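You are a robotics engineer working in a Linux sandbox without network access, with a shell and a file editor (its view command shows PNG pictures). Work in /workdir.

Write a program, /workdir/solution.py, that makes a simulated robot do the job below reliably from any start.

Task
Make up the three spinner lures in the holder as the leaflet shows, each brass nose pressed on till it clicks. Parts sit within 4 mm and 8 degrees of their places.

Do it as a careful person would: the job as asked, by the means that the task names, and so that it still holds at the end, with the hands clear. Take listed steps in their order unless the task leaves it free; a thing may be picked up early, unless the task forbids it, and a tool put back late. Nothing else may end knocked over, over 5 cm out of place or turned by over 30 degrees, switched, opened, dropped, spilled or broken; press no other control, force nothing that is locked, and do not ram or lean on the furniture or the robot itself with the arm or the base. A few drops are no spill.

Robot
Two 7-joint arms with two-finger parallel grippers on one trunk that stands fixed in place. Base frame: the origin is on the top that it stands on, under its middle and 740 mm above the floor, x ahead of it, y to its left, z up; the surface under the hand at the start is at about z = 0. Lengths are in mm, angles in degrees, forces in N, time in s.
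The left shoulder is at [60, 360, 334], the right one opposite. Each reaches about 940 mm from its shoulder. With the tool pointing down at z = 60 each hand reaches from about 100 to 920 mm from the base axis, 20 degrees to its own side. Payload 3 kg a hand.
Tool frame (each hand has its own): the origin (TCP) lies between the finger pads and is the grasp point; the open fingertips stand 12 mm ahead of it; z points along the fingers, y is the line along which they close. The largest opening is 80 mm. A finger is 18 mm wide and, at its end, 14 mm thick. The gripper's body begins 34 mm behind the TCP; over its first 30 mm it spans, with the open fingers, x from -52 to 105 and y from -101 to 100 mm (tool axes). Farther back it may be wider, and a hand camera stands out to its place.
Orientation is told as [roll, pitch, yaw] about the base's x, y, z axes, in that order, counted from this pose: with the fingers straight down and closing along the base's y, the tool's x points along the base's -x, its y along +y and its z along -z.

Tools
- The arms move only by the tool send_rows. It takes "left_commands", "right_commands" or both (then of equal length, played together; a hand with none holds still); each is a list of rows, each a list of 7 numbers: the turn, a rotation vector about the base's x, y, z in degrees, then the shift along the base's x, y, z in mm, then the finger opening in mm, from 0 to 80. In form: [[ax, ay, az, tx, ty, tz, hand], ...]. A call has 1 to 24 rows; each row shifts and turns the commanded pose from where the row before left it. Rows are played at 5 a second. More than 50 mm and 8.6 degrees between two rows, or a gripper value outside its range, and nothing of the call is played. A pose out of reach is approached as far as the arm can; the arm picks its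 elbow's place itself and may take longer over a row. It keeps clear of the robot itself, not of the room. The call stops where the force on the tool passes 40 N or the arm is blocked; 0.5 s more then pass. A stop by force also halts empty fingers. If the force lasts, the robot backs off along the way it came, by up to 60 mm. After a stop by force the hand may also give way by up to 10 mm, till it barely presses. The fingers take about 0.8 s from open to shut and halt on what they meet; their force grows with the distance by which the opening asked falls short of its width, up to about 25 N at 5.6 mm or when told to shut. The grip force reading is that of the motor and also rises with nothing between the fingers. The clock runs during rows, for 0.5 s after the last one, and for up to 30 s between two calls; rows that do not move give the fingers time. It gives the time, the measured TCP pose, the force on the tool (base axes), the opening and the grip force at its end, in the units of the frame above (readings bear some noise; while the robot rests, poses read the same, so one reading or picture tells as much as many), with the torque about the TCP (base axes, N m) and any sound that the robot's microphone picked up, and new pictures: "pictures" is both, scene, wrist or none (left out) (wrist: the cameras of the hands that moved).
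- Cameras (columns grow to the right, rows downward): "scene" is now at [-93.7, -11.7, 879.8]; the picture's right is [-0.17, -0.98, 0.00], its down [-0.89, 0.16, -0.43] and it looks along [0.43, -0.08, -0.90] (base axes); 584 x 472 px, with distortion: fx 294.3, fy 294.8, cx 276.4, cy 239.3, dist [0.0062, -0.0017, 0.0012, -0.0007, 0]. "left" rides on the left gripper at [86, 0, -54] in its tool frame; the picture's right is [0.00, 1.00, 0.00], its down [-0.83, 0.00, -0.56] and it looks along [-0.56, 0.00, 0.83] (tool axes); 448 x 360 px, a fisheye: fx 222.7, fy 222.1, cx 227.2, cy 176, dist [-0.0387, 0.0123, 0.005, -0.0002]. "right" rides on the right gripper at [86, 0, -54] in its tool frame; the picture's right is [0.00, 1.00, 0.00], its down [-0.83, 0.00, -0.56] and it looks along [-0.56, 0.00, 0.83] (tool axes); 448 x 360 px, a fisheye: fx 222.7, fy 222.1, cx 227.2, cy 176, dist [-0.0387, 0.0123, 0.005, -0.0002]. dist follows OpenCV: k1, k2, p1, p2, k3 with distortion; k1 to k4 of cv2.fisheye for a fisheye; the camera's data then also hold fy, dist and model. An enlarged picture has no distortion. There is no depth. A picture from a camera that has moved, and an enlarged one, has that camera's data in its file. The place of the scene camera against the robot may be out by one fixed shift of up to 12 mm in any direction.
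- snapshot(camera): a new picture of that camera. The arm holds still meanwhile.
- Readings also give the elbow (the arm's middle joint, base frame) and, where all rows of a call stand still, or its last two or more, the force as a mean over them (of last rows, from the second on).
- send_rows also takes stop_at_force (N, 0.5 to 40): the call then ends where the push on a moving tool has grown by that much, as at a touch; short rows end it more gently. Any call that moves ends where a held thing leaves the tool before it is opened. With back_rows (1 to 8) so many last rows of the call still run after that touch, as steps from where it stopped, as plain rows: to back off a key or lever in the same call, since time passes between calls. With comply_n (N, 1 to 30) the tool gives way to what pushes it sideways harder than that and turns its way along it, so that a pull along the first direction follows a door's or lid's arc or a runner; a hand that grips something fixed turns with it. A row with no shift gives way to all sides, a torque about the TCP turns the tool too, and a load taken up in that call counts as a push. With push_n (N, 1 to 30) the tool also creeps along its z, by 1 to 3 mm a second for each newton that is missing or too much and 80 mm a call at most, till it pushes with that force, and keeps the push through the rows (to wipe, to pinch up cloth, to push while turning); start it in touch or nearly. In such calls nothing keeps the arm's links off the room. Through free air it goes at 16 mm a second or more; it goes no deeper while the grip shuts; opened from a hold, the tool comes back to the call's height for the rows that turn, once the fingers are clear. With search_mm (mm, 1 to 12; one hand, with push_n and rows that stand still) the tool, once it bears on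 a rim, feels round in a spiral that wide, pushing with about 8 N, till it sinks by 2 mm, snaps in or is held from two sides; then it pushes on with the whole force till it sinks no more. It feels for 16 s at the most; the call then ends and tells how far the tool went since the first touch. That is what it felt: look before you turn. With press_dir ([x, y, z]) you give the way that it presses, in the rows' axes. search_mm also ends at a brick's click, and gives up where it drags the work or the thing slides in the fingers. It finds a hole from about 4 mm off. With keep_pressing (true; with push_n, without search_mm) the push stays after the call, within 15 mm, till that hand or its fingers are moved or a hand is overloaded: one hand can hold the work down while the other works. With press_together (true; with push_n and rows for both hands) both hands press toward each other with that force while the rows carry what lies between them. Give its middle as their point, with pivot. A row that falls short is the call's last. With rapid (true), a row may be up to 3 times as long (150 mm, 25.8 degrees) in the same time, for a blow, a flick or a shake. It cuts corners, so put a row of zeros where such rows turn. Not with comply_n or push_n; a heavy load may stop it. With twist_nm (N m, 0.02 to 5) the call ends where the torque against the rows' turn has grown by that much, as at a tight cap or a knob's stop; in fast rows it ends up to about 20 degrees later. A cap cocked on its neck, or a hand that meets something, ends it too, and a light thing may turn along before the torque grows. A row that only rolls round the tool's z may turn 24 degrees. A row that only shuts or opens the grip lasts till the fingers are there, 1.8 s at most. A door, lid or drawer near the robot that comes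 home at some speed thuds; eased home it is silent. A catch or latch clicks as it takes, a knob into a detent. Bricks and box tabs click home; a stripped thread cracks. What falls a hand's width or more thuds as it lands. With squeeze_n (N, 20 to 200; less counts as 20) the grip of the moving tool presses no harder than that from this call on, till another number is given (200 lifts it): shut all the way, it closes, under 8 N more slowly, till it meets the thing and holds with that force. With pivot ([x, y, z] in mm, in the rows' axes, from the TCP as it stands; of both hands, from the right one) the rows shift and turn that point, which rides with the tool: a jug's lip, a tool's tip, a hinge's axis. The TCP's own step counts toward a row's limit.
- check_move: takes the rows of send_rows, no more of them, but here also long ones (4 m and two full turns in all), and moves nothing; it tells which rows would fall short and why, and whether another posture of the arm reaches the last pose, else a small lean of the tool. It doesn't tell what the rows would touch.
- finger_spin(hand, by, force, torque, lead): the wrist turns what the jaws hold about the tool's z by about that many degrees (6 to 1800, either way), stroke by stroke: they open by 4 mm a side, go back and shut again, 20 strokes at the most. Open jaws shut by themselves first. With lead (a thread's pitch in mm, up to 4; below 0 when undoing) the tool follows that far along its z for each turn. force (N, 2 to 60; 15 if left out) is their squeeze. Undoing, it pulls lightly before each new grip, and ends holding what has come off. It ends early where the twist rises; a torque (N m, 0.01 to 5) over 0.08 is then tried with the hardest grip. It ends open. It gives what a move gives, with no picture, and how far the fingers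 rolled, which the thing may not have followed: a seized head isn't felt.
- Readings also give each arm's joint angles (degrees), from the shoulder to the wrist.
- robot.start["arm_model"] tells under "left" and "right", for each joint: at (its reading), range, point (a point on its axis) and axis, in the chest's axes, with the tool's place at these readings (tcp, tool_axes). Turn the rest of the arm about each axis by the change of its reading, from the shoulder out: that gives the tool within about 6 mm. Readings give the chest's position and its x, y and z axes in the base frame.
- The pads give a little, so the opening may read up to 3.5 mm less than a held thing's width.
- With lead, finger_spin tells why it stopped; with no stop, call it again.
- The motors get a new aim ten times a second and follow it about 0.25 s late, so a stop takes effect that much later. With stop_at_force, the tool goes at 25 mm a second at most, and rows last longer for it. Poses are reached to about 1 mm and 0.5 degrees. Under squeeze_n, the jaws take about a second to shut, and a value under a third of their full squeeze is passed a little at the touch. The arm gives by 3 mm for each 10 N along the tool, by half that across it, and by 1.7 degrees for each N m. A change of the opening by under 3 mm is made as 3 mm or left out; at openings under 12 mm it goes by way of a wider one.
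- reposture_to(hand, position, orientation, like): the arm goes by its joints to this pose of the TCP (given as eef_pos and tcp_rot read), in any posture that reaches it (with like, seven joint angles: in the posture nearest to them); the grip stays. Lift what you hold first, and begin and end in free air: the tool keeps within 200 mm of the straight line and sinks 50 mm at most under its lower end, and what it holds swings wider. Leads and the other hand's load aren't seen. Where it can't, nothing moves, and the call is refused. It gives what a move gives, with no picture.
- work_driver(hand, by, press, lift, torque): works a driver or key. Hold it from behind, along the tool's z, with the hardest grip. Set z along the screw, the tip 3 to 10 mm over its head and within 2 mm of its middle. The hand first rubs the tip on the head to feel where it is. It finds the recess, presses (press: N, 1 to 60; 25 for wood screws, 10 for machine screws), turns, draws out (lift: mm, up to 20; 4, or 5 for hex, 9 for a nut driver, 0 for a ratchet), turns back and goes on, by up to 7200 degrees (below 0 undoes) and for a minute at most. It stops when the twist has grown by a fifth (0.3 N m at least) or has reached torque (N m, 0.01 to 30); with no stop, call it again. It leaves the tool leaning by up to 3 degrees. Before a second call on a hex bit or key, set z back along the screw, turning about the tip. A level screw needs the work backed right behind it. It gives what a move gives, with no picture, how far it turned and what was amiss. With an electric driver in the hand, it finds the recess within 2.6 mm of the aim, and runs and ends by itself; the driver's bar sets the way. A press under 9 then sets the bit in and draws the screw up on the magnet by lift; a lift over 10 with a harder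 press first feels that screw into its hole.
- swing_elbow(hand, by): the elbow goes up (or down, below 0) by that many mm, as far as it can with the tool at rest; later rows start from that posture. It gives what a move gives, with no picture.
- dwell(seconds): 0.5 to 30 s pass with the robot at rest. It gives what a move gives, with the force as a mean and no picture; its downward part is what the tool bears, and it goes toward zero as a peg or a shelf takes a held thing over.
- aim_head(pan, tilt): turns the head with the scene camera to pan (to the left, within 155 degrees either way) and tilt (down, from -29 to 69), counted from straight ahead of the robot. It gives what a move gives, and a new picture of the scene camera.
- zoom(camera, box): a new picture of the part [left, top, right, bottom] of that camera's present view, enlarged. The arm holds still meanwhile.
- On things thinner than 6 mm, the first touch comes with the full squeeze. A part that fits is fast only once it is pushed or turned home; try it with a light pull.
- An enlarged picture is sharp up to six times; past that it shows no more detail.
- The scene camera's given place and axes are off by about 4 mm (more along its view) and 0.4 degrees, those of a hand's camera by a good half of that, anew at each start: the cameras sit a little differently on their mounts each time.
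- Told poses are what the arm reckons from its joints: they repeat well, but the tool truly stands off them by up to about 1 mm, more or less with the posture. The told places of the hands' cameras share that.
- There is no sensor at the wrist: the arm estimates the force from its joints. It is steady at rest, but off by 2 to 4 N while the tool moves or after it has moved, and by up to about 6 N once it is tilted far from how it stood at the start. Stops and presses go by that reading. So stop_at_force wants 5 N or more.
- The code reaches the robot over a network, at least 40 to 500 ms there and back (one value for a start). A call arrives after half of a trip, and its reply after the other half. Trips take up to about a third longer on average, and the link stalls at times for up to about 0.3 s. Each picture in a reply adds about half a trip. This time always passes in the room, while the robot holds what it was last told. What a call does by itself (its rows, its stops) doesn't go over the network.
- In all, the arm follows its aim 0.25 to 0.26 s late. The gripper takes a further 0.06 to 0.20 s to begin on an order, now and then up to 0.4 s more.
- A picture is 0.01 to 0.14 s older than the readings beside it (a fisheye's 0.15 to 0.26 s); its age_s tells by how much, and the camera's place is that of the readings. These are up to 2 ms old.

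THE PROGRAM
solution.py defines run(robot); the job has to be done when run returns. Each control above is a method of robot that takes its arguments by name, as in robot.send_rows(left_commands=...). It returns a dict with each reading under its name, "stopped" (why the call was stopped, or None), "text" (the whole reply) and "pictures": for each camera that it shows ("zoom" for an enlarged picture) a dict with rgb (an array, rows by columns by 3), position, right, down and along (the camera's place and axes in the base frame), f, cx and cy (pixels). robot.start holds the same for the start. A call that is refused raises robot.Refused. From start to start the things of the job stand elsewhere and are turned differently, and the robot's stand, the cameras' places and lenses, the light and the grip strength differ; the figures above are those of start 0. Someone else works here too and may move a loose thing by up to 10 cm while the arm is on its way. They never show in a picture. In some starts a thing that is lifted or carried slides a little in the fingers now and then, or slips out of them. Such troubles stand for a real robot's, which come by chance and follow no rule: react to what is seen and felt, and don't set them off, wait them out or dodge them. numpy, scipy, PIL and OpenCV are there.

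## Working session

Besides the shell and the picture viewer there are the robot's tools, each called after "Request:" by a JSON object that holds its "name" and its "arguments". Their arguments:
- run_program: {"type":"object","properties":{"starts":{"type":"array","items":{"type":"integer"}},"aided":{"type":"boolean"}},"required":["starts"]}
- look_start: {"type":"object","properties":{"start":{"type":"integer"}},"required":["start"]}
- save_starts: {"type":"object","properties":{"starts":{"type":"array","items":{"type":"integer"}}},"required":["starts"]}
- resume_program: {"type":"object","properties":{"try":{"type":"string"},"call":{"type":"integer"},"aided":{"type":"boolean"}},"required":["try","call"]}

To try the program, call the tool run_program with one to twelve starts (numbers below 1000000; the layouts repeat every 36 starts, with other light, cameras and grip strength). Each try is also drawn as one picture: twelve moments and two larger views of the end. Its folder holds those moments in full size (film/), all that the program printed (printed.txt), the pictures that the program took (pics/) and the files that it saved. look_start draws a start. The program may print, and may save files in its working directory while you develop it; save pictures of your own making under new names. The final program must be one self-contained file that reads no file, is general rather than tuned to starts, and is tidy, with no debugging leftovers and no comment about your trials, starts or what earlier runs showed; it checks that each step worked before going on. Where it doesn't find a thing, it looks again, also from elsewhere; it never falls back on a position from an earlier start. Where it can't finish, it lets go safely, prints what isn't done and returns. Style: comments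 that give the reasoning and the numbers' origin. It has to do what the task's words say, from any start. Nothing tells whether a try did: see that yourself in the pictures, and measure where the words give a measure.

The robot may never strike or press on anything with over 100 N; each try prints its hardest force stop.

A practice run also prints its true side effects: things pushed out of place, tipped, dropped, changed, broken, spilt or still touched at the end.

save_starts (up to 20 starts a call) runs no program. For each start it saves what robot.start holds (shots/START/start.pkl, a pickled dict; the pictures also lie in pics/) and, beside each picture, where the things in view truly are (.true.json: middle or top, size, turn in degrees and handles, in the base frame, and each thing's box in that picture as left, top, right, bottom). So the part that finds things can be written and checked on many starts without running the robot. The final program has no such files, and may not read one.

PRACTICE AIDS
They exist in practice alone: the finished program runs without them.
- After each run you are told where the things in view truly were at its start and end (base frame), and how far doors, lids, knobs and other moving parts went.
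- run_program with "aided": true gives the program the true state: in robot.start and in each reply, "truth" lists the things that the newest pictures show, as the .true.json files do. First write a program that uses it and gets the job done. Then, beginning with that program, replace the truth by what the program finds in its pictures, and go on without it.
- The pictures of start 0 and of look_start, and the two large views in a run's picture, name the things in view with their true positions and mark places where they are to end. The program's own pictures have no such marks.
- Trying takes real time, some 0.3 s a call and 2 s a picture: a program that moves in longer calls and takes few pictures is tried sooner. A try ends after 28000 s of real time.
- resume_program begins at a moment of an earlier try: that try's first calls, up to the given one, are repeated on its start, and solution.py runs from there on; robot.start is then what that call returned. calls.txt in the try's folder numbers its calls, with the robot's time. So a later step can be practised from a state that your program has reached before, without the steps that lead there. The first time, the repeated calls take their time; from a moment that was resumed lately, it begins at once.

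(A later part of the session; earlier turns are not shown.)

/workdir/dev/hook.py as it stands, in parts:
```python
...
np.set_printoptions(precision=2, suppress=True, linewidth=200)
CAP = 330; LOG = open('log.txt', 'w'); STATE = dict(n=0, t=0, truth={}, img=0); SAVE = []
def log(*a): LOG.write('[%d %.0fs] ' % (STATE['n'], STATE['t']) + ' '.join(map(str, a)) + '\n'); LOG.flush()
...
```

Request:
{"name": "run_program", "arguments": {"starts": [220], "aided": true}}

```text
start 220: the program crashed; ended at 354 s after 220 calls; force stops 0; side effects: none; picture: runs/031_start220/film.png
truly, at the start (base frame, mm): yellow lure body middle [389.0, 100.0, 49.0], turned -118.0 degrees; big red bead middle [288.0, -80.0, 7.0], turned 177.0 degrees; gold propeller middle [504.0, 112.0, 5.0], turned 170.0 degrees; small black bead middle [356.0, 393.0, 6.0], turned 94.0 degrees; green lure body middle [438.0, 192.0, 49.0], turned -118.0 degrees; big orange bead middle [535.0, 326.0, 19.0], turned -72.0 degrees; silver propeller middle [285.0, 84.0, 11.0], turned 169.0 degrees; blue lure body middle [414.0, 146.0, 49.0], turned -118.0 degrees; big pink bead middle [264.0, 253.0, 7.0], turned -159.0 degrees; gold propeller middle [598.0, 274.0, 17.0], turned 0.0 degrees; small yellow bead middle [512.0, 472.0, 6.0], turned 106.0 degrees; brass nose middle [255.0, 139.0, 7.0], turned -14.0 degrees; brass nose middle [555.0, 182.0, 19.0], turned 65.0 degrees; brass nose middle [319.0, -7.0, 7.0], turned -104.0 degrees; leaflet middle [584.0, -34.0, 133.0], turned -127.0 degrees; lure body rack middle [414.0, 146.0, 9.0], turned -118.0 degrees
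truly, at the end (base frame, mm): yellow lure body middle [389.0, 100.0, 49.0], turned -118.0 degrees; big red bead middle [288.0, -80.0, 7.0], turned 177.0 degrees; gold propeller middle [504.0, 112.0, 5.0], turned 170.0 degrees; small black bead middle [356.0, 393.0, 6.0], turned 94.0 degrees; green lure body middle [438.0, 192.0, 49.0], turned -118.0 degrees; big orange bead middle [535.0, 326.0, 19.0], turned -72.0 degrees; silver propeller middle [285.0, 84.0, 11.0], turned 169.0 degrees; small white bead middle [141.0, -90.0, 6.0], turned 71.0 degrees; blue lure body middle [414.0, 146.0, 49.0], turned -118.0 degrees; big pink bead middle [264.0, 253.0, 7.0], turned -159.0 degrees; gold propeller middle [598.0, 274.0, 17.0], turned 0.0 degrees; brass nose middle [188.0, 2.0, 18.0], turned -136.0 degrees; brass nose middle [555.0, 182.0, 19.0], turned 65.0 degrees; brass nose middle [319.0, -7.0, 7.0], turned -104.0 degrees; bead board middle [196.0, 31.0, 9.0], turned -135.0 degrees; lure body rack middle [414.0, 146.0, 9.0], turned -118.0 degrees
the fingers missed the nose
220 [-8. 42.] dir 358 t110: 159 grip w27 own 40 tilt 0 r5.1 -> the fingers missed the nose -> [ 0. 44.] dir 359 t90: 183 roll 10 r10.0 -> [-0. 54.] dir 358 t90: 150 grip w27 own 22 tilt 24 r3.9 -> OUT
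Traceback (most recent call last):
  File "solution.py", line 2335, in run
    try: _run(Spy(robot))
         ~~~~^^^^^^^^^^^^
  File "solution.py", line 2355, in _run
    g = sorted((g for a in sc.arms[:1] for g in takings(a, part, sc.obstacles(a, [part]), True, [0]) if g.width < 13), key=lambda g: g.pose.price)[0]
        ~~~~~~~~~~~~~~~~~~~~~~~~~~~~~~~~~~~~~~~~~~~~~~~~~~~~~~~~~~~~~~~~~~~~~~~~~~~~~~~~~~~~~~~~~~~~~~~~~~~~~~~~~~~~~~~~~~~~~~~~~~~~~~~~~~~~~~~~~~^^^
IndexError: list index out of range
```

```bash
cd /workdir && sed -i 's/^CAP = 330/CAP = 1500/' dev/hook.py && wc -l src/*.py && cat mk.sh && cat dev/hook.py
```

```text
    35 src/a_head.py
    93 src/b_geom.py
   111 src/c_room.py
   287 src/d_arm.py
   231 src/e_fit.py
    65 src/f_things.py
   195 src/g_bench.py
   135 src/h_know.py
   303 src/i_scout.py
   310 src/j_plan.py
   499 src/k_job.py
  2264 total
#!/bin/sh
cd /workdir; cat src/*.py "$@" > solution.py; python -m pyflakes solution.py 2>/dev/null; python -c "import ast;ast.parse(open('/workdir/solution.py').read())"


# ======================= development hooks (not part of the final program) =======================
import pickle, time, builtins, traceback
np.set_printoptions(precision=2, suppress=True, linewidth=200)
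CAP = 1500; LOG = open('log.txt', 'w'); STATE = dict(n=0, t=0, truth={}, img=0); SAVE = []
def log(*a): LOG.write('[%d %.0fs] ' % (STATE['n'], STATE['t']) + ' '.join(map(str, a)) + '\n'); LOG.flush()
def print(*a):
    log('PRINT', *a)
    if 'in place' not in str(a[0]) and 'moving the' not in str(a[0]): builtins.print(*a)
def enc(p): return dict(png=cv2.imencode('.png', p.rgb)[1], eye=p.eye, axes=p.axes, focal=p.focal, centre=p.centre)
class Spy:
    def __init__(s, robot): s.r = robot; s.start = robot.start; s.Refused = robot.Refused
    def __getattr__(s, k):
        def f(**kw):
            if STATE['n'] > CAP: raise SystemExit('call cap')
            r = getattr(s.r, k)(**kw); STATE['n'] += 1; STATE['t'] = r.get('t', STATE['t'])
            if r.get('truth') is not None and r.get('pictures'): STATE['truth'] = r['truth']
            if r.get('stopped'): log('   stopped:', r['stopped'][:90], [(sd, r[sd + '_eef_pos'], r[sd + '_contact_force']) for sd in ('left', 'right') if sd + '_commands' in kw or kw.get('hand') == sd])
            if r.get('heard'): log('   heard:', r['heard'])
            return r
        return f
def near_truth(fit):
    T = [t for t in STATE['truth'] or [] if fit.shape.name.split()[-1] in t['name'] and 'board' not in t['name']]
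    c = fit.place + fit.axes[:, 2] * fit.shape.points[:, 2].max() / 2
    if not T: return None
    t = min(T, key=lambda t: np.linalg.norm(t['centre'] - c)); return t['name'], c - t['centre'], t['tilt']
def desc(fit):
    if fit is None: return 'None'
    return '%s %s share %.2f at %s tilt %.1f yaw %.0f | %s' % (fit.colour if fit.mismatch else '', fit.shape.name, fit.share, fit.place, fit.tilt, yaw_of(fit.axes[:, 0]), near_truth(fit))
def pdesc(p): return '%s cost %.0f room %.1f yaw %.0f tilt %.0f at %s q %s' % (p.arm.side, p.cost, p.room, yaw_of(p.axes[:, 1]) - 90, np.degrees(np.arctan2(p.axes[2, 0], -p.axes[2, 2])), p.place, np.round(p.posture))
import collections; RECENT = collections.deque(maxlen=2)
def keep(kind, fit, count, **more):
    SAVE.append(dict(kind=kind, n=STATE['n'], pics=[enc(p) for p in list(RECENT)[-count:]], truth=STATE['truth'],
                     fit=fit and (fit.shape.name, fit.place, fit.axes, fit.share), **more))
def wrap(owner, name, before=None, after=None):
    old = getattr(owner, name) if owner else globals()[name]
    def f(*a, **k):
        t = time.process_time()
        if before: before(*a, **k)
        r = old(*a, **k)
        if after: after(r, time.process_time() - t, *a, **k)
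        return r
    setattr(owner, name, f) if owner else globals().__setitem__(name, f)
wrap(Arm, 'look', after=lambda r, t, *a, **k: RECENT.append(r))
wrap(Scout, 'calibrate', after=lambda r, t, s, arm: log('calibrated', arm.side, len(r), arm.camera_error, s.bench.holder.place, '%.0fs' % t))
wrap(Scout, 'correct_head', after=lambda r, t, s: log('head', s.bench.camera_error, len(s.sightings), 'rack', s.bench.rack.place, 'boards', [b.place for b in s.bench.boards]))
wrap(Scout, 'read_marks', after=lambda r, t, s, p: log('lures', [(l.mark, l.hole) for l in s.lures]))
wrap(Scout, 'search_hiding_places', before=lambda s: log('HIDING', [x.name for x in s.missing()])); wrap(Scout, 'survey', before=lambda s: log('SURVEY')); wrap(Scout, 'sweep', before=lambda s, p: log('SWEEP', len(p)))
wrap(Scout, 'inspect', after=lambda r, t, s, place, *a, **k: (log(' inspect', s.active.side, 'nw', np.round([place @ s.bench.inward, place @ s.bench.along]), desc(r), '%.0fs' % t), keep('inspect', r, 2, place=place)))
wrap(Job, 'choose', after=lambda r, t, *a: log(' choose', r[1], r[0] and (getattr(r[0], 'opening', 'SHOVE'), pdesc(r[0].pose)), '%.0fs' % t))
wrap(Job, 'pick', before=lambda s, part, g: log(' pick', part.shape.name, g.opening, pdesc(g.pose)), after=lambda r, t, s, *a: log('  gap', s.arm.gap, 'held', s.grip.held.place))
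_held = {}
wrap(Job, 'look_in_hand', before=lambda s: _held.update(h=s.grip.held),
     after=lambda ok, t, s: (r := s.grip.held.carried(s.arm.place, s.arm.axes), log('  in hand', desc(r), 'moved', s.grip.held.middle - _held['h'].middle, 'gap', s.arm.gap, 'fitted' if s.grip.held is not _held['h'] else 'NOFIT'),
                            keep('hand', r, 1, held=(_held['h'].place, _held['h'].axes), tool=(s.arm.place, s.arm.axes), gap=s.arm.gap)))
wrap(Job, 'find_entry', after=lambda r, t, s, lure: (log('  entry', None if r is None else r - lure.hole, s.arm.side, np.round(s.arm.posture), 'tilt %.0f' % np.degrees(np.arctan2(s.arm.axes[2, 0], -s.arm.axes[2, 2]))), keep('entry', None, 2, entry=r, hole=lure.hole, stack=len(lure.parts))))
wrap(None, 'find_standing', after=lambda r, t, g, *a, **k: (log('   upright', desc(r)), keep('upright', r, 2, guess=(g[0].shape.name, g[0].place, g[0].axes))) if len(a) > 3 else log('   up share', r and round(r.share, 2)))
wrap(Job, 'let_go', before=lambda s, z: log('  let go at', s.arm.place, 'F', s.arm.force, 'gap', s.arm.gap, 'tilt %.0f' % np.degrees(np.arctan2(s.arm.axes[2, 0], -s.arm.axes[2, 2])), 'part', s.grip.held.carried(s.arm.place, s.arm.axes).place, 'tilt %.0f' % s.grip.held.carried(s.arm.place, s.arm.axes).tilt))
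wrap(Job, 'press', after=lambda r, t, s, lure: log('  pressed', lure.clicked, s.arm.place))
wrap(Job, 'shove', before=lambda s, part, d: log(' shove', desc(part), 'by', d.shift, 'stroke', d.stroke, 'paddle' if s.grip else 'DRAG' * d.from_above, pdesc(d.pose)), after=lambda r, t, s, *a: log('  shoved to', s.scout.parts[-1].middle))
wrap(Job, 'way_to_shift', after=lambda r, t, s, part, arms, later=False: log(' shift?', part.shape.name, part.middle, 'later' * later, '%.0f' % r[0], type(r[1]).__name__, '%.0fs' % t))
_move = Arm.move
def _m(s, place, axes=None, step=30.0, touch=None, loaded=False):
    r = _move(s, place, axes, step, touch, loaded)
    if loaded: log('    loaded aim', s.aim, 'at', s.place, 'F', s.force, 'gap', s.gap)
    return r
Arm.move = _m
_run = run
def run(robot):
    try: _run(Spy(robot))
    except SystemExit: log('CAP'); builtins.print('CAP')
    except Exception: log(traceback.format_exc()); raise
    finally: pickle.dump(SAVE, open('save.pkl', 'wb')); log('cpu %.0f' % time.process_time(), 'MB', __import__('resource').getrusage(0).ru_maxrss // 1000)

_travel = Arm.travel
def _t(s, obstacles, goal, load=()):
    try: _travel(s, obstacles, goal, load)
    except Setback as e: log('   travel:', e, np.round(s.posture), np.round(goal)); raise
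Arm.travel = _t
```

```bash
cd /workdir && cat src/a_head.py src/b_geom.py src/c_room.py src/d_arm.py
```

```text
"""Make up the three spinner lures in the holder, as the leaflet shows.

The head camera maps the bench. The hand cameras, set right on the holder's holes, then measure
each part by fitting its outline in two views. Every grip is planned against the map, for whichever
arm reaches it better, and every step is checked by feel, sight or sound before the next begins.

Lengths are in mm, angles in degrees, forces in N; places are in the robot's base frame.
"""
import heapq
import itertools
from contextlib import suppress
from dataclasses import dataclass, field, replace
from functools import cached_property
from typing import NamedTuple

import cv2
import numpy as np
from scipy.optimize import least_squares, linear_sum_assignment
from scipy.spatial.transform import Rotation

UP = np.array([0.0, 0.0, 1.0])


class Setback(Exception):
    """A step did not work out. The caller looks again and tries anew."""


class Slipped(Setback):
    """A part has left the fingers."""


class Hopeless(Setback):
    """Trying once more is unlikely to help."""


# ---------------------------------------------------------------------------------------------
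# Geometry and pictures
# ---------------------------------------------------------------------------------------------

FINGERS_DOWN = np.diag([-1.0, 1.0, -1.0])  # the tool's axes at roll = pitch = yaw = 0


def unit(v):
    return v / np.maximum(np.linalg.norm(v, axis=-1, keepdims=True), 1e-9)


def heading(yaw):
    return np.array([np.cos(np.radians(yaw)), np.sin(np.radians(yaw)), 0.0])


def yaw_of(v):
    return np.degrees(np.arctan2(v[1], v[0]))


def level_distance(a, b):
    return np.hypot(a[0] - b[0], a[1] - b[1])


def at_height(place, z):
    return np.array([place[0], place[1], z], float)


def turn(rotation_vector):
    return cv2.Rodrigues(np.radians(np.array(rotation_vector, float)))[0]


def turn_between(old, new):
    """The rotation vector that takes the old axes to the new ones."""
    rotation = new @ np.swapaxes(old, -1, -2)
    skew = (rotation - np.swapaxes(rotation, -1, -2))[..., [2, 0, 1], [1, 2, 0]]
    angle = np.arctan2(np.linalg.norm(skew, axis=-1), np.einsum("...ii", rotation) - 1)
    return unit(skew) * np.degrees(angle)[..., None]


def tool_axes(yaw, tilt=0.0):
    """Fingers closing level. A tilt above 0 leans the hand toward `yaw` and raises its camera."""
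    return turn(yaw * UP) @ turn([0.0, tilt, 0.0]) @ FINGERS_DOWN


class Picture:
    """A picture with its camera's place (`eye`) and axes (columns: right, down, along)."""

    def __init__(self, data):
        self.rgb = np.ascontiguousarray(data["rgb"])
        self.eye = np.array(data["position"], float)
        self.axes = np.array([data["right"], data["down"], data["along"]], float).T
        self.focal = np.array([data["f"], data.get("fy", data["f"])], float)
        self.centre = np.array([data["cx"], data["cy"]], float)
        self.fisheye = data.get("model") == "fisheye"
        self.edge_maps = {}

    def corrected(self, error):
        """The same picture from a camera shifted by error[:3] and turned by error[3:] (own axes)."""
        other = object.__new__(Picture)
        other.__dict__.update(self.__dict__)
        other.eye = self.eye + self.axes @ error[:3]
        other.axes = self.axes @ turn(error[3:])
        return other

    def project(self, points):
        """Pixels of the points. All measuring is done in enlarged pictures, which have no
        distortion; whole ones only serve to aim these, so their few pixels of it are left out."""
        local = (points - self.eye) @ self.axes
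        if self.fisheye:
            off_axis = np.linalg.norm(local[..., :2], axis=-1, keepdims=True)
            return self.centre + self.focal * unit(local[..., :2]) * np.arctan2(off_axis, local[..., 2:])
        return self.centre + self.focal * local[..., :2] / np.maximum(local[..., 2:], 1e-6)

    def pixels_per_mm(self, place):
        return self.focal[0] / ((place - self.eye) @ self.axes[:, 2])

    def sample(self, points):
        """Colours at a 2-D array of points, and which of these lie in the picture."""
        pixels = self.project(points).astype(np.float32)
        size = np.array(self.rgb.shape[1::-1])
        inside = ((pixels >= 1) & (pixels <= size - 2)).all(axis=-1)
        return cv2.remap(self.rgb, pixels[..., 0], pixels[..., 1], cv2.INTER_LINEAR), inside

    def box_round(self, place, reach):
        """The box to enlarge so as to see all that lies within `reach` of the place."""
        corners = self.project(place + reach * np.vstack([self.axes.T[:2], -self.axes.T[:2]]))
        size = np.array(self.rgb.shape[1::-1], float) - 1
        # Past six times an enlargement shows no more detail.
        half = np.clip(np.ptp(corners, axis=0).max() / 2, size.max() / 14, size.min() / 2)
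        middle = np.clip(self.project(place), half, size - half)
        return [float(v) for v in (*(middle - half), *(middle + half))]


# ---------------------------------------------------------------------------------------------
# What the hands must keep clear of
# ---------------------------------------------------------------------------------------------

ROOMY = 15.0  # more clearance than this is no better
TIGHT = 1.5   # less than this counts as a collision


class Obstacle(NamedTuple):
    """An upright prism on a rectangle, grown all round by `rounding`."""
    x: float
    y: float
    cos: float
    sin: float
    half_length: float
    half_width: float
    top: float
    rounding: float
    bottom: float

    def grown(self, wider, taller):
        return self._replace(rounding=self.rounding + wider, top=self.top + taller)

    def holds(self, points, margin=0):
        return (beside(self, points) < margin) & (points[..., 2] > self.bottom) & (points[..., 2] < self.top)


def block(place, yaw, length, width, top, rounding=0, bottom=0):
    return Obstacle(*map(float, (*place[:2], *heading(yaw)[:2], length / 2, width / 2, top, rounding, bottom)))


def post(place, radius, top):
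    return block(place, 0, 0, 0, top, radius)


def beside(obstacle, points):
    """Level distance of the points from an obstacle's outline, below 0 inside it."""
    x, y, cos, sin, half_length, half_width, _, rounding, _ = obstacle
    dx, dy = points[..., 0] - x, points[..., 1] - y
    along, across = np.abs(dx * cos + dy * sin) - half_length, np.abs(dy * cos - dx * sin) - half_width
    outside = np.hypot(np.maximum(along, 0), np.maximum(across, 0))
    return outside + np.minimum(np.maximum(along, across), 0) - rounding


def clearance(obstacles, points, radii):
    """Least level gap between each set of balls (sets, balls, 3) and the obstacles.

    Heights are known far better than outlines, so whatever a ball passes over by more than the
    arm's 1.2 mm of error does not count. What it passes under does, so that a pose that is clear
    can always be reached and left straight up and down.
    """
    if len(points) == 0:
        return np.zeros(0)
    radii = np.broadcast_to(radii, points.shape[1])
    underside = points[..., 2] - radii - 1.2
    lowest = underside.min(axis=1)
    gaps = np.where(lowest < 0, -ROOMY, ROOMY)
    middles = points[:, ::7].mean(axis=1)
    spreads = (level_distance(points.T, middles.T[:, None]).T + radii).max(axis=1)
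    for obstacle in obstacles:
        near = np.flatnonzero((gaps >= 0) & (lowest < obstacle.top) & (beside(obstacle, middles) < spreads + gaps))
        if len(near):
            sets, balls = np.nonzero(underside[near] < obstacle.top)
            found = beside(obstacle, points[near[sets], balls]) - radii[balls]
            gaps[near] = np.minimum(gaps[near], np.minimum.reduceat(found, np.searchsorted(sets, range(len(near)))))
    return gaps


def covered_by(obstacles, place):
    """A test for points near the place that the obstacles hide from a camera."""
    near = [obstacle for obstacle in obstacles if beside(obstacle, place) < 130]

    def hidden(points, eye):
        rays = points[:, None] + np.arange(1.5, 110, 3)[:, None] * unit(eye - points)[:, None]
        blocked = np.zeros(len(points), bool)
        for obstacle in near:
            blocked |= obstacle.holds(rays).any(axis=1)
        return blocked

    return hidden


def box_skin(x, y, z, spacing, radius):
    """Balls (x, y, z, radius) on the faces of a box."""
    ticks = [np.linspace(low, high, int(np.ceil(abs(high - low) / spacing)) + 1) for low, high in (x, y, z)]
    grid = np.stack(np.meshgrid(*ticks), axis=-1).reshape(-1, 3)
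    on_face = ((grid == [x[0], y[0], z[0]]) | (grid == [x[1], y[1], z[1]])).any(axis=1)
    return np.c_[grid[on_face], np.full(on_face.sum(), radius)]


# The hand in the tool frame, from its data sheet and pictures of it. A finger is given from its
# pad's face outward: the tip, and the shank that flares toward the palm.
FINGER = np.vstack([box_skin((-9, 9), (0, 14), (-6, 12), 4.5, 0), box_skin((-10, 10), (4, 20), (-16, -7), 7, 1),
                    box_skin((-10, 10), (6, 27), (-34, -17), 9, 2)])
HAND = np.vstack([box_skin((-32, 32), (-101, 101), (-46, -34), 11, 4),      # palm
                  box_skin((-52, 32), (-101, 101), (-100, -46), 18, 4),     # its back, with the camera's clamp
                  box_skin((32, 96), (-45, 45), (-60, -47), 13, 4),         # camera
                  box_skin((32, 112), (-45, 45), (-100, -64), 18, 4),
                  [(0, 0, -z, 52) for z in range(130, 260, 30)]])           # flange and last joint


def hand_balls(places, axes, openings, load=()):
    """The balls of the hand and its `load` at each of several tool poses, and their radii."""
    balls = np.vstack([FINGER, FINGER * [1, -1, 1, 1], HAND, *load]).astype(np.float32)
    points = np.float32(places)[:, None] + balls[:, :3] @ np.swapaxes(np.float32(axes), 1, 2)
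    outward = (np.reshape(openings, (-1, 1)) / 2 * axes[:, :, 1])[:, None]
    points[:, :len(FINGER)] += outward
    points[:, len(FINGER):2 * len(FINGER)] -= outward
    return points, balls[:, 3]


# ---------------------------------------------------------------------------------------------
# The arms
# ---------------------------------------------------------------------------------------------

# The most that each joint turns in one call. Short stretches pin the robot's own path to the checked one.
STRIDE = np.array([35, 30, 40, 35, 70, 60, 110])


class Kinematics:
    """An arm's joints, from the robot's own model. All methods work on many postures at once."""

    def __init__(self, start, side):
        model = start["arm_model"][side]
        chest, origin = np.array(start["chest axes"]).T, np.array(start["chest position"])
        self.at, self.limits = np.array(model["at"]), np.array(model["range"])
        self.points = np.array(model["point"]) @ chest.T + origin
        self.axes = unit(np.array(model["axis"]) @ chest.T)
        self.tcp = chest @ model["tcp"] + origin
        self.tool = chest @ np.array(model["tool_axes"]).T
        self.crosses = [np.cross(np.eye(3), axis) for axis in self.axes]

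    def forward(self, postures):
        """Tool places and axes, and a point on each joint's axis with that axis."""
        rotation, shift = np.tile(np.eye(3), (len(postures), 1, 1)), np.zeros((len(postures), 3))
        points, axes = [], []
        for point, axis, cross, angle in zip(self.points, self.axes, self.crosses, np.radians(postures - self.at).T):
            points.append(rotation @ point + shift)
            axes.append(rotation @ axis)
            angle = angle[:, None, None]
            rotation = rotation @ (np.eye(3) + np.sin(angle) * cross + (1 - np.cos(angle)) * (cross @ cross))
            shift = points[-1] - rotation @ point
        return rotation @ self.tcp + shift, rotation @ self.tool, np.stack(points, 1), np.stack(axes, 1)

    def margins(self, postures):
        return np.minimum(postures - self.limits[:, 0], self.limits[:, 1] - postures)

    def refine(self, places, axes, postures):
        """Postures for the tool poses, from first guesses, and their strain (inf: out of reach).

        Damped least squares. The spare freedom keeps the joints off their limits and the elbow
        upright, for there the robot's own solver follows straight rows without swinging it.
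        """
        postures, lever, steps = np.array(postures, float), 300.0, 28
        for step in range(steps):
            place, tool, points, joint_axes = self.forward(postures)
            error = np.c_[places - place, lever * np.radians(turn_between(tool, axes))]
            miss = np.linalg.norm(error, axis=1)
            error *= (130 / np.maximum(miss, 130))[:, None]
            jacobian = np.concatenate([np.cross(joint_axes, place[:, None] - points), lever * joint_axes], axis=2)
            inverse = jacobian @ np.linalg.inv(np.swapaxes(jacobian, 1, 2) @ jacobian + 25 * np.eye(6))
            ease = 0.4 * np.sign(self.limits.mean(axis=1) - postures) * np.maximum(20 - self.margins(postures), 0)
            ease[:, 2:4] = postures[:, 2:4] * [-0.2, 0]
            ease *= step < steps - 5
            error -= np.radians(np.einsum("nj,njk->nk", ease, jacobian))
            postures += np.degrees(np.einsum("njk,nk->nj", inverse, error)) + ease
            postures = np.clip(postures, *self.limits.T)
        margins = self.margins(postures)
        strain = np.maximum(20 - margins, 0).sum(axis=1) + np.abs(postures) @ [0, 0, 0.3, 0, 0.04, 0, 0]
        # Straight rows need reach to spare. The elbow is stretched at 27 degrees, and 55 leave 20 mm;
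        # the wrist is stretched at 0.
        strain += np.maximum(75 - postures[:, 3], 0) + np.maximum(20 - postures[:, 5], 0)
        sound = (margins.min(axis=1) > 4) & (np.abs(postures[:, 2]) < 45) & (postures[:, 3] > 55) & (postures[:, 5] > 10)
        return postures, np.where((miss < 0.5) & sound, strain, np.inf)

    def solve(self, places, axes):
        """The least strained posture for each tool pose, and its strain."""
        places, axes, rolls = np.asarray(places), np.asarray(axes), (-160, -45, 70)
        guesses = np.repeat([[[0.0, 15, 0, 120, 0, 45, roll]] for roll in rolls], len(places), axis=1)
        guesses[..., 0] = self.axes[0, 2] * yaw_of((places - self.points[0]).T)
        postures, strain = self.refine(np.vstack([places] * len(rolls)), np.vstack([axes] * len(rolls)),
                                       guesses.reshape(-1, 7))
        best = strain.reshape(len(rolls), -1).argmin(axis=0) * len(places) + np.arange(len(places))
        return postures[best], strain[best]

    def link_balls(self, postures):
        """Balls for the wrist and the outer half of the forearm, and their radii."""
        _, _, points, axes = self.forward(postures)
        elbow, wrist, pitch_axis = points[:, 3], points[:, 5], axes[:, 5]
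        balls = [wrist + 35 * pitch_axis, wrist - 35 * pitch_axis, 0.75 * wrist + 0.25 * elbow, (wrist + elbow) / 2]
        return np.stack(balls, axis=1).astype(np.float32), np.full(len(balls), 70, np.float32)


@dataclass(eq=False)
class Pose:
    """A tool pose for an arm. `posture` holds the tool `rise` above it."""
    arm: "Arm"
    place: np.ndarray
    axes: np.ndarray
    rise: float
    posture: np.ndarray
    room: float  # the hand's clearance
    cost: float

    @property
    def price(self):
        """The cost, and more where a posture much like this one has gone wrong before."""
        return self.cost + sum(80 * np.exp(-np.sum((self.posture - bad) ** 2) / 25 ** 2) for bad in self.arm.shunned)

    def shun(self):
        self.arm.shunned.append(self.posture)


class Arm:
    """One arm with its hand and camera. It follows the commanded pose, as rows are relative to it."""

    def __init__(self, robot, side, home, hub):
        """`home` is the posture it is parked in, `hub` a place where the hand is free to turn."""
        self.robot, self.side, self.home, self.hub = robot, side, np.array(home, float), hub
        self.joints = Kinematics(robot.start, side)
        self.base, self.home_place = self.joints.points[0], self.joints.forward(self.home[None])[0][0]
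        self.heard, self.shunned, self.trail = [], [], []
        self.read(robot.start)
        self.aim, self.aim_axes, self.opening = self.place, self.axes, min(self.gap, 80.0)
        data = robot.start["pictures"].get(side) or robot.snapshot(camera=side)["pictures"][side]
        self.camera = Picture(data)
        self.mount = self.axes.T @ (self.camera.eye - self.place), self.axes.T @ self.camera.axes
        self.camera_error = np.zeros(6)

    def read(self, reply):
        side = self.side
        self.place = np.array(reply[f"{side}_eef_pos"], float)
        self.axes = Rotation.from_euler("xyz", reply[f"{side}_tcp_rot"], degrees=True).as_matrix() @ FINGERS_DOWN
        self.posture = np.array(reply[f"{side}_joint angles"], float)
        self.force = np.array(reply[f"{side}_contact_force"], float)
        self.gap = reply[f"{side}_finger_gap"]
        self.stopped = reply.get("stopped")
        if reply.get("heard"):
            self.heard.append(str(reply["heard"]))

    def halt(self):
        """After a stop the robot takes the measured pose for the commanded one."""
        self.aim, self.aim_axes = self.place, self.axes
        if "left the tool" in (self.stopped or ""):
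            raise Slipped("the part has slipped from the fingers")

    def rows(self, rows, **options):
        self.read(self.robot.send_rows(**{f"{self.side}_commands": np.asarray(rows, float).tolist()}, **options))

    def move(self, place, axes=None, step=30.0, touch=None, loaded=False):
        """Go straight to a pose and let the arm settle. False if a touch of `touch` N came first.

        A `loaded` arm is pressing on something, so it is not expected to arrive.
        """
        place, axes = np.array(place, float), self.aim_axes if axes is None else axes
        shift, rotation = place - self.aim, turn_between(self.aim_axes, axes)
        count = int(max(np.linalg.norm(shift) / step, np.linalg.norm(rotation) / 8)) + 1
        rows = [[*rotation / count, *shift / count, self.opening]] * count + [[0] * 6 + [self.opening]] * 2
        for first in range(0, len(rows), 24):
            self.rows(rows[first:first + 24], **({"stop_at_force": touch} if touch else {}))
            if self.stopped:
                self.halt()
                if touch and "force" in self.stopped:
                    return False
                raise Setback(f"the {self.side} arm {self.stopped}")
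        self.aim, self.aim_axes = place, axes
        astray = np.linalg.norm(self.place - place) > 3 or np.linalg.norm(turn_between(self.axes, axes)) > 2.5
        if astray and not loaded:
            self.halt()
            raise Setback(f"the {self.side} arm fell short")
        return True

    def trim(self, place):
        """Take up the half millimetre by which friction in the joints leaves the tool off its aim."""
        for _ in range(2):
            if level_distance(self.place, place) > 0.25 or abs(self.place[2] - place[2]) > 0.5:
                self.move(self.aim + place - self.place)

    def set_fingers(self, opening):
        self.opening = float(min(opening, 80))
        self.rows([[0] * 6 + [self.opening]] * 3)

    def rate(self, obstacles, places, axes, opening, rise=0.0, shifts=((0, 0, 0),)):
        """A Pose for each of the tool poses, to be come down on from `rise` above it.

        The cost grows with strain and tightness. It is inf where the arm cannot go, or the hand is
        not clear at each of the `shifts`, which are given in its own axes.
        """
        places, axes = np.reshape(places, (-1, 3)), np.reshape(axes, (-1, 3, 3))
        opening, rise = np.broadcast_to(opening, len(places)), np.broadcast_to(rise, len(places))
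        postures, cost = np.zeros((len(places), 7)), np.full(len(places), np.inf)
        room = np.full(len(places), ROOMY)
        for shift in shifts:
            free = room >= TIGHT
            balls = hand_balls((places + axes @ shift)[free], axes[free], opening[free])
            room[free] = np.minimum(room[free], clearance(obstacles, *balls))
        free = room >= TIGHT
        if free.any():
            low, strain = self.joints.solve(places[free], axes[free])
            postures[free], strain_above = self.joints.refine((places + np.outer(rise, UP))[free], axes[free], low)
            links, radii = self.joints.link_balls(low)
            least = np.minimum(room[free], clearance(obstacles, links, radii))
            # The robot may refuse to bring its wrist within some 230 of the other arm's shoulder.
            crowding = np.maximum(235 - level_distance(links.T, self.base * [1, -1, 1]).min(axis=0), 0)
            strain = np.maximum(strain, strain_above) + 1.5 * crowding
            cost[free] = np.where(least >= TIGHT, strain + 100 / np.maximum(least, TIGHT), np.inf)
        return [Pose(self, *values) for values in zip(places, axes, rise, postures, room, cost)]

    def stopovers(self, ends):
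        """Postures to go by between two: above each end, on to the hub, drawn up high, and the way it came."""
        places, axes, _, _ = self.joints.forward(ends)
        raised = [places + lift * UP for lift in (50, 130, 230)]
        targets = raised + [raised[1] + share * (self.hub - raised[1]) for share in (0.2, 0.5, 1)]
        postures, strain = self.joints.refine(np.vstack(targets), *(np.concatenate([v] * len(targets)) for v in (axes, ends)))
        drawn_up = [np.array([end[0], -15, 0, 115, 0, 80, end[6]]) for end in ends]
        return [*postures[np.isfinite(strain)], *drawn_up, *self.trail]

    def route(self, obstacles, goal, load, barred):
        """The shortest clear way to a posture by the stopovers (A*), as a list of postures."""
        def balls(postures):
            hand = hand_balls(*self.joints.forward(postures)[:2], self.gap, load)
            return [np.concatenate(pair, axis=axis) for pair, axis in zip(zip(hand, self.joints.link_balls(postures)), (1, 0))]

        def length(a, b):
            return np.linalg.norm((b - a) / STRIDE)

        # Keep 8 mm over and beside everything, or what the ends of the way leave of that.
        ends, things = np.array([self.posture, goal]), []
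        at_ends = balls(ends)
        for thing in [*obstacles, post(self.base, 2000, 0)]:
            room = clearance([thing.grown(0, 8)], *at_ends).min()
            things.append(thing.grown(7, 8) if room >= 8 else thing.grown(min(clearance([thing], *at_ends).min(), 8) - 1, 0))

        def clear(a, b):
            return (not any(length(a, c) + length(b, d) < 0.3 for c, d in barred)
                    and clearance(things, *balls(np.linspace(a, b, int(np.abs(b - a).max() / 2) + 4))).min() >= 0)

        stops, queue, reached = [*ends, *self.stopovers(ends)], [(0, 0, [0])], set()
        while queue:
            _, gone, path = heapq.heappop(queue)
            if path[-1] in reached or len(path) > 1 and not clear(stops[path[-2]], stops[path[-1]]):
                continue
            if path[-1] == 1:
                return [stops[index] for index in path]
            reached.add(path[-1])
            for index, stop in enumerate(stops):
                further = gone + length(stops[path[-1]], stop) + 0.5
                heapq.heappush(queue, (further + length(stop, goal), further, path + [index]))
        raise Setback(f"no clear way for the {self.side} arm")

    def travel(self, obstacles, goal, load=()):
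        """Go by the joints to the posture `goal`, over or round the obstacles.

        `load` holds balls (x, y, z, radius) in the tool frame that stand for a carried thing.
        """
        barred = []  # stretches that the robot has refused, as it keeps clear of itself
        for _ in range(3):
            route = self.route(obstacles, goal, load, barred)
            try:
                for a, b in zip(route, route[1:]):
                    for posture in np.linspace(a, b, int(np.ceil((np.abs(b - a) / STRIDE).max())) + 1)[1:]:
                        self.reposture(posture)
                return
            except self.robot.Refused:
                barred += [(a, b), (self.posture, b)]
        raise Setback(f"the {self.side} arm refuses the way")

    def reposture(self, posture):
        (place,), (axes,), _, _ = self.joints.forward(posture[None])
        angles = Rotation.from_matrix(axes @ FINGERS_DOWN).as_euler("xyz", degrees=True)
        self.read(self.robot.reposture_to(hand=self.side, position=place.tolist(), orientation=angles.tolist(),
                                          like=posture.tolist()))
        if self.stopped or np.linalg.norm(self.place - place) > 3:
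            self.halt()
            raise Setback(f"the {self.side} arm {self.stopped or 'fell short'}")
        self.aim, self.aim_axes, self.trail = place, axes, [*self.trail[-5:], posture]

    def look(self, place, reach):
        """An enlarged picture of what lies within `reach` of the place.

        The camera's place is reckoned from the tool's, so that eye and hand share their error. The
        place told with a picture wanders against the tool by up to 3 mm from posture to posture.
        """
        self.camera.eye, self.camera.axes = self.place + self.axes @ self.mount[0], self.axes @ self.mount[1]
        reply = self.robot.zoom(camera=self.side, box=self.camera.corrected(self.camera_error).box_round(place, reach))
        picture = Picture(reply["pictures"]["zoom"])
        picture.eye, picture.axes = self.camera.eye, self.camera.axes
        return picture.corrected(self.camera_error)

    def look_twice(self, place, reach, spread, aside=0):
        """Two such pictures, from `spread` to either side of the present pose, or of one `aside` from the camera."""
        middle, pictures = self.aim + aside * np.cross(self.aim_axes[:, 1], UP), []
        for side in (-spread, spread):
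            self.move(middle + side * self.aim_axes[:, 1])
            pictures.append(self.look(place, reach))
        return pictures
```

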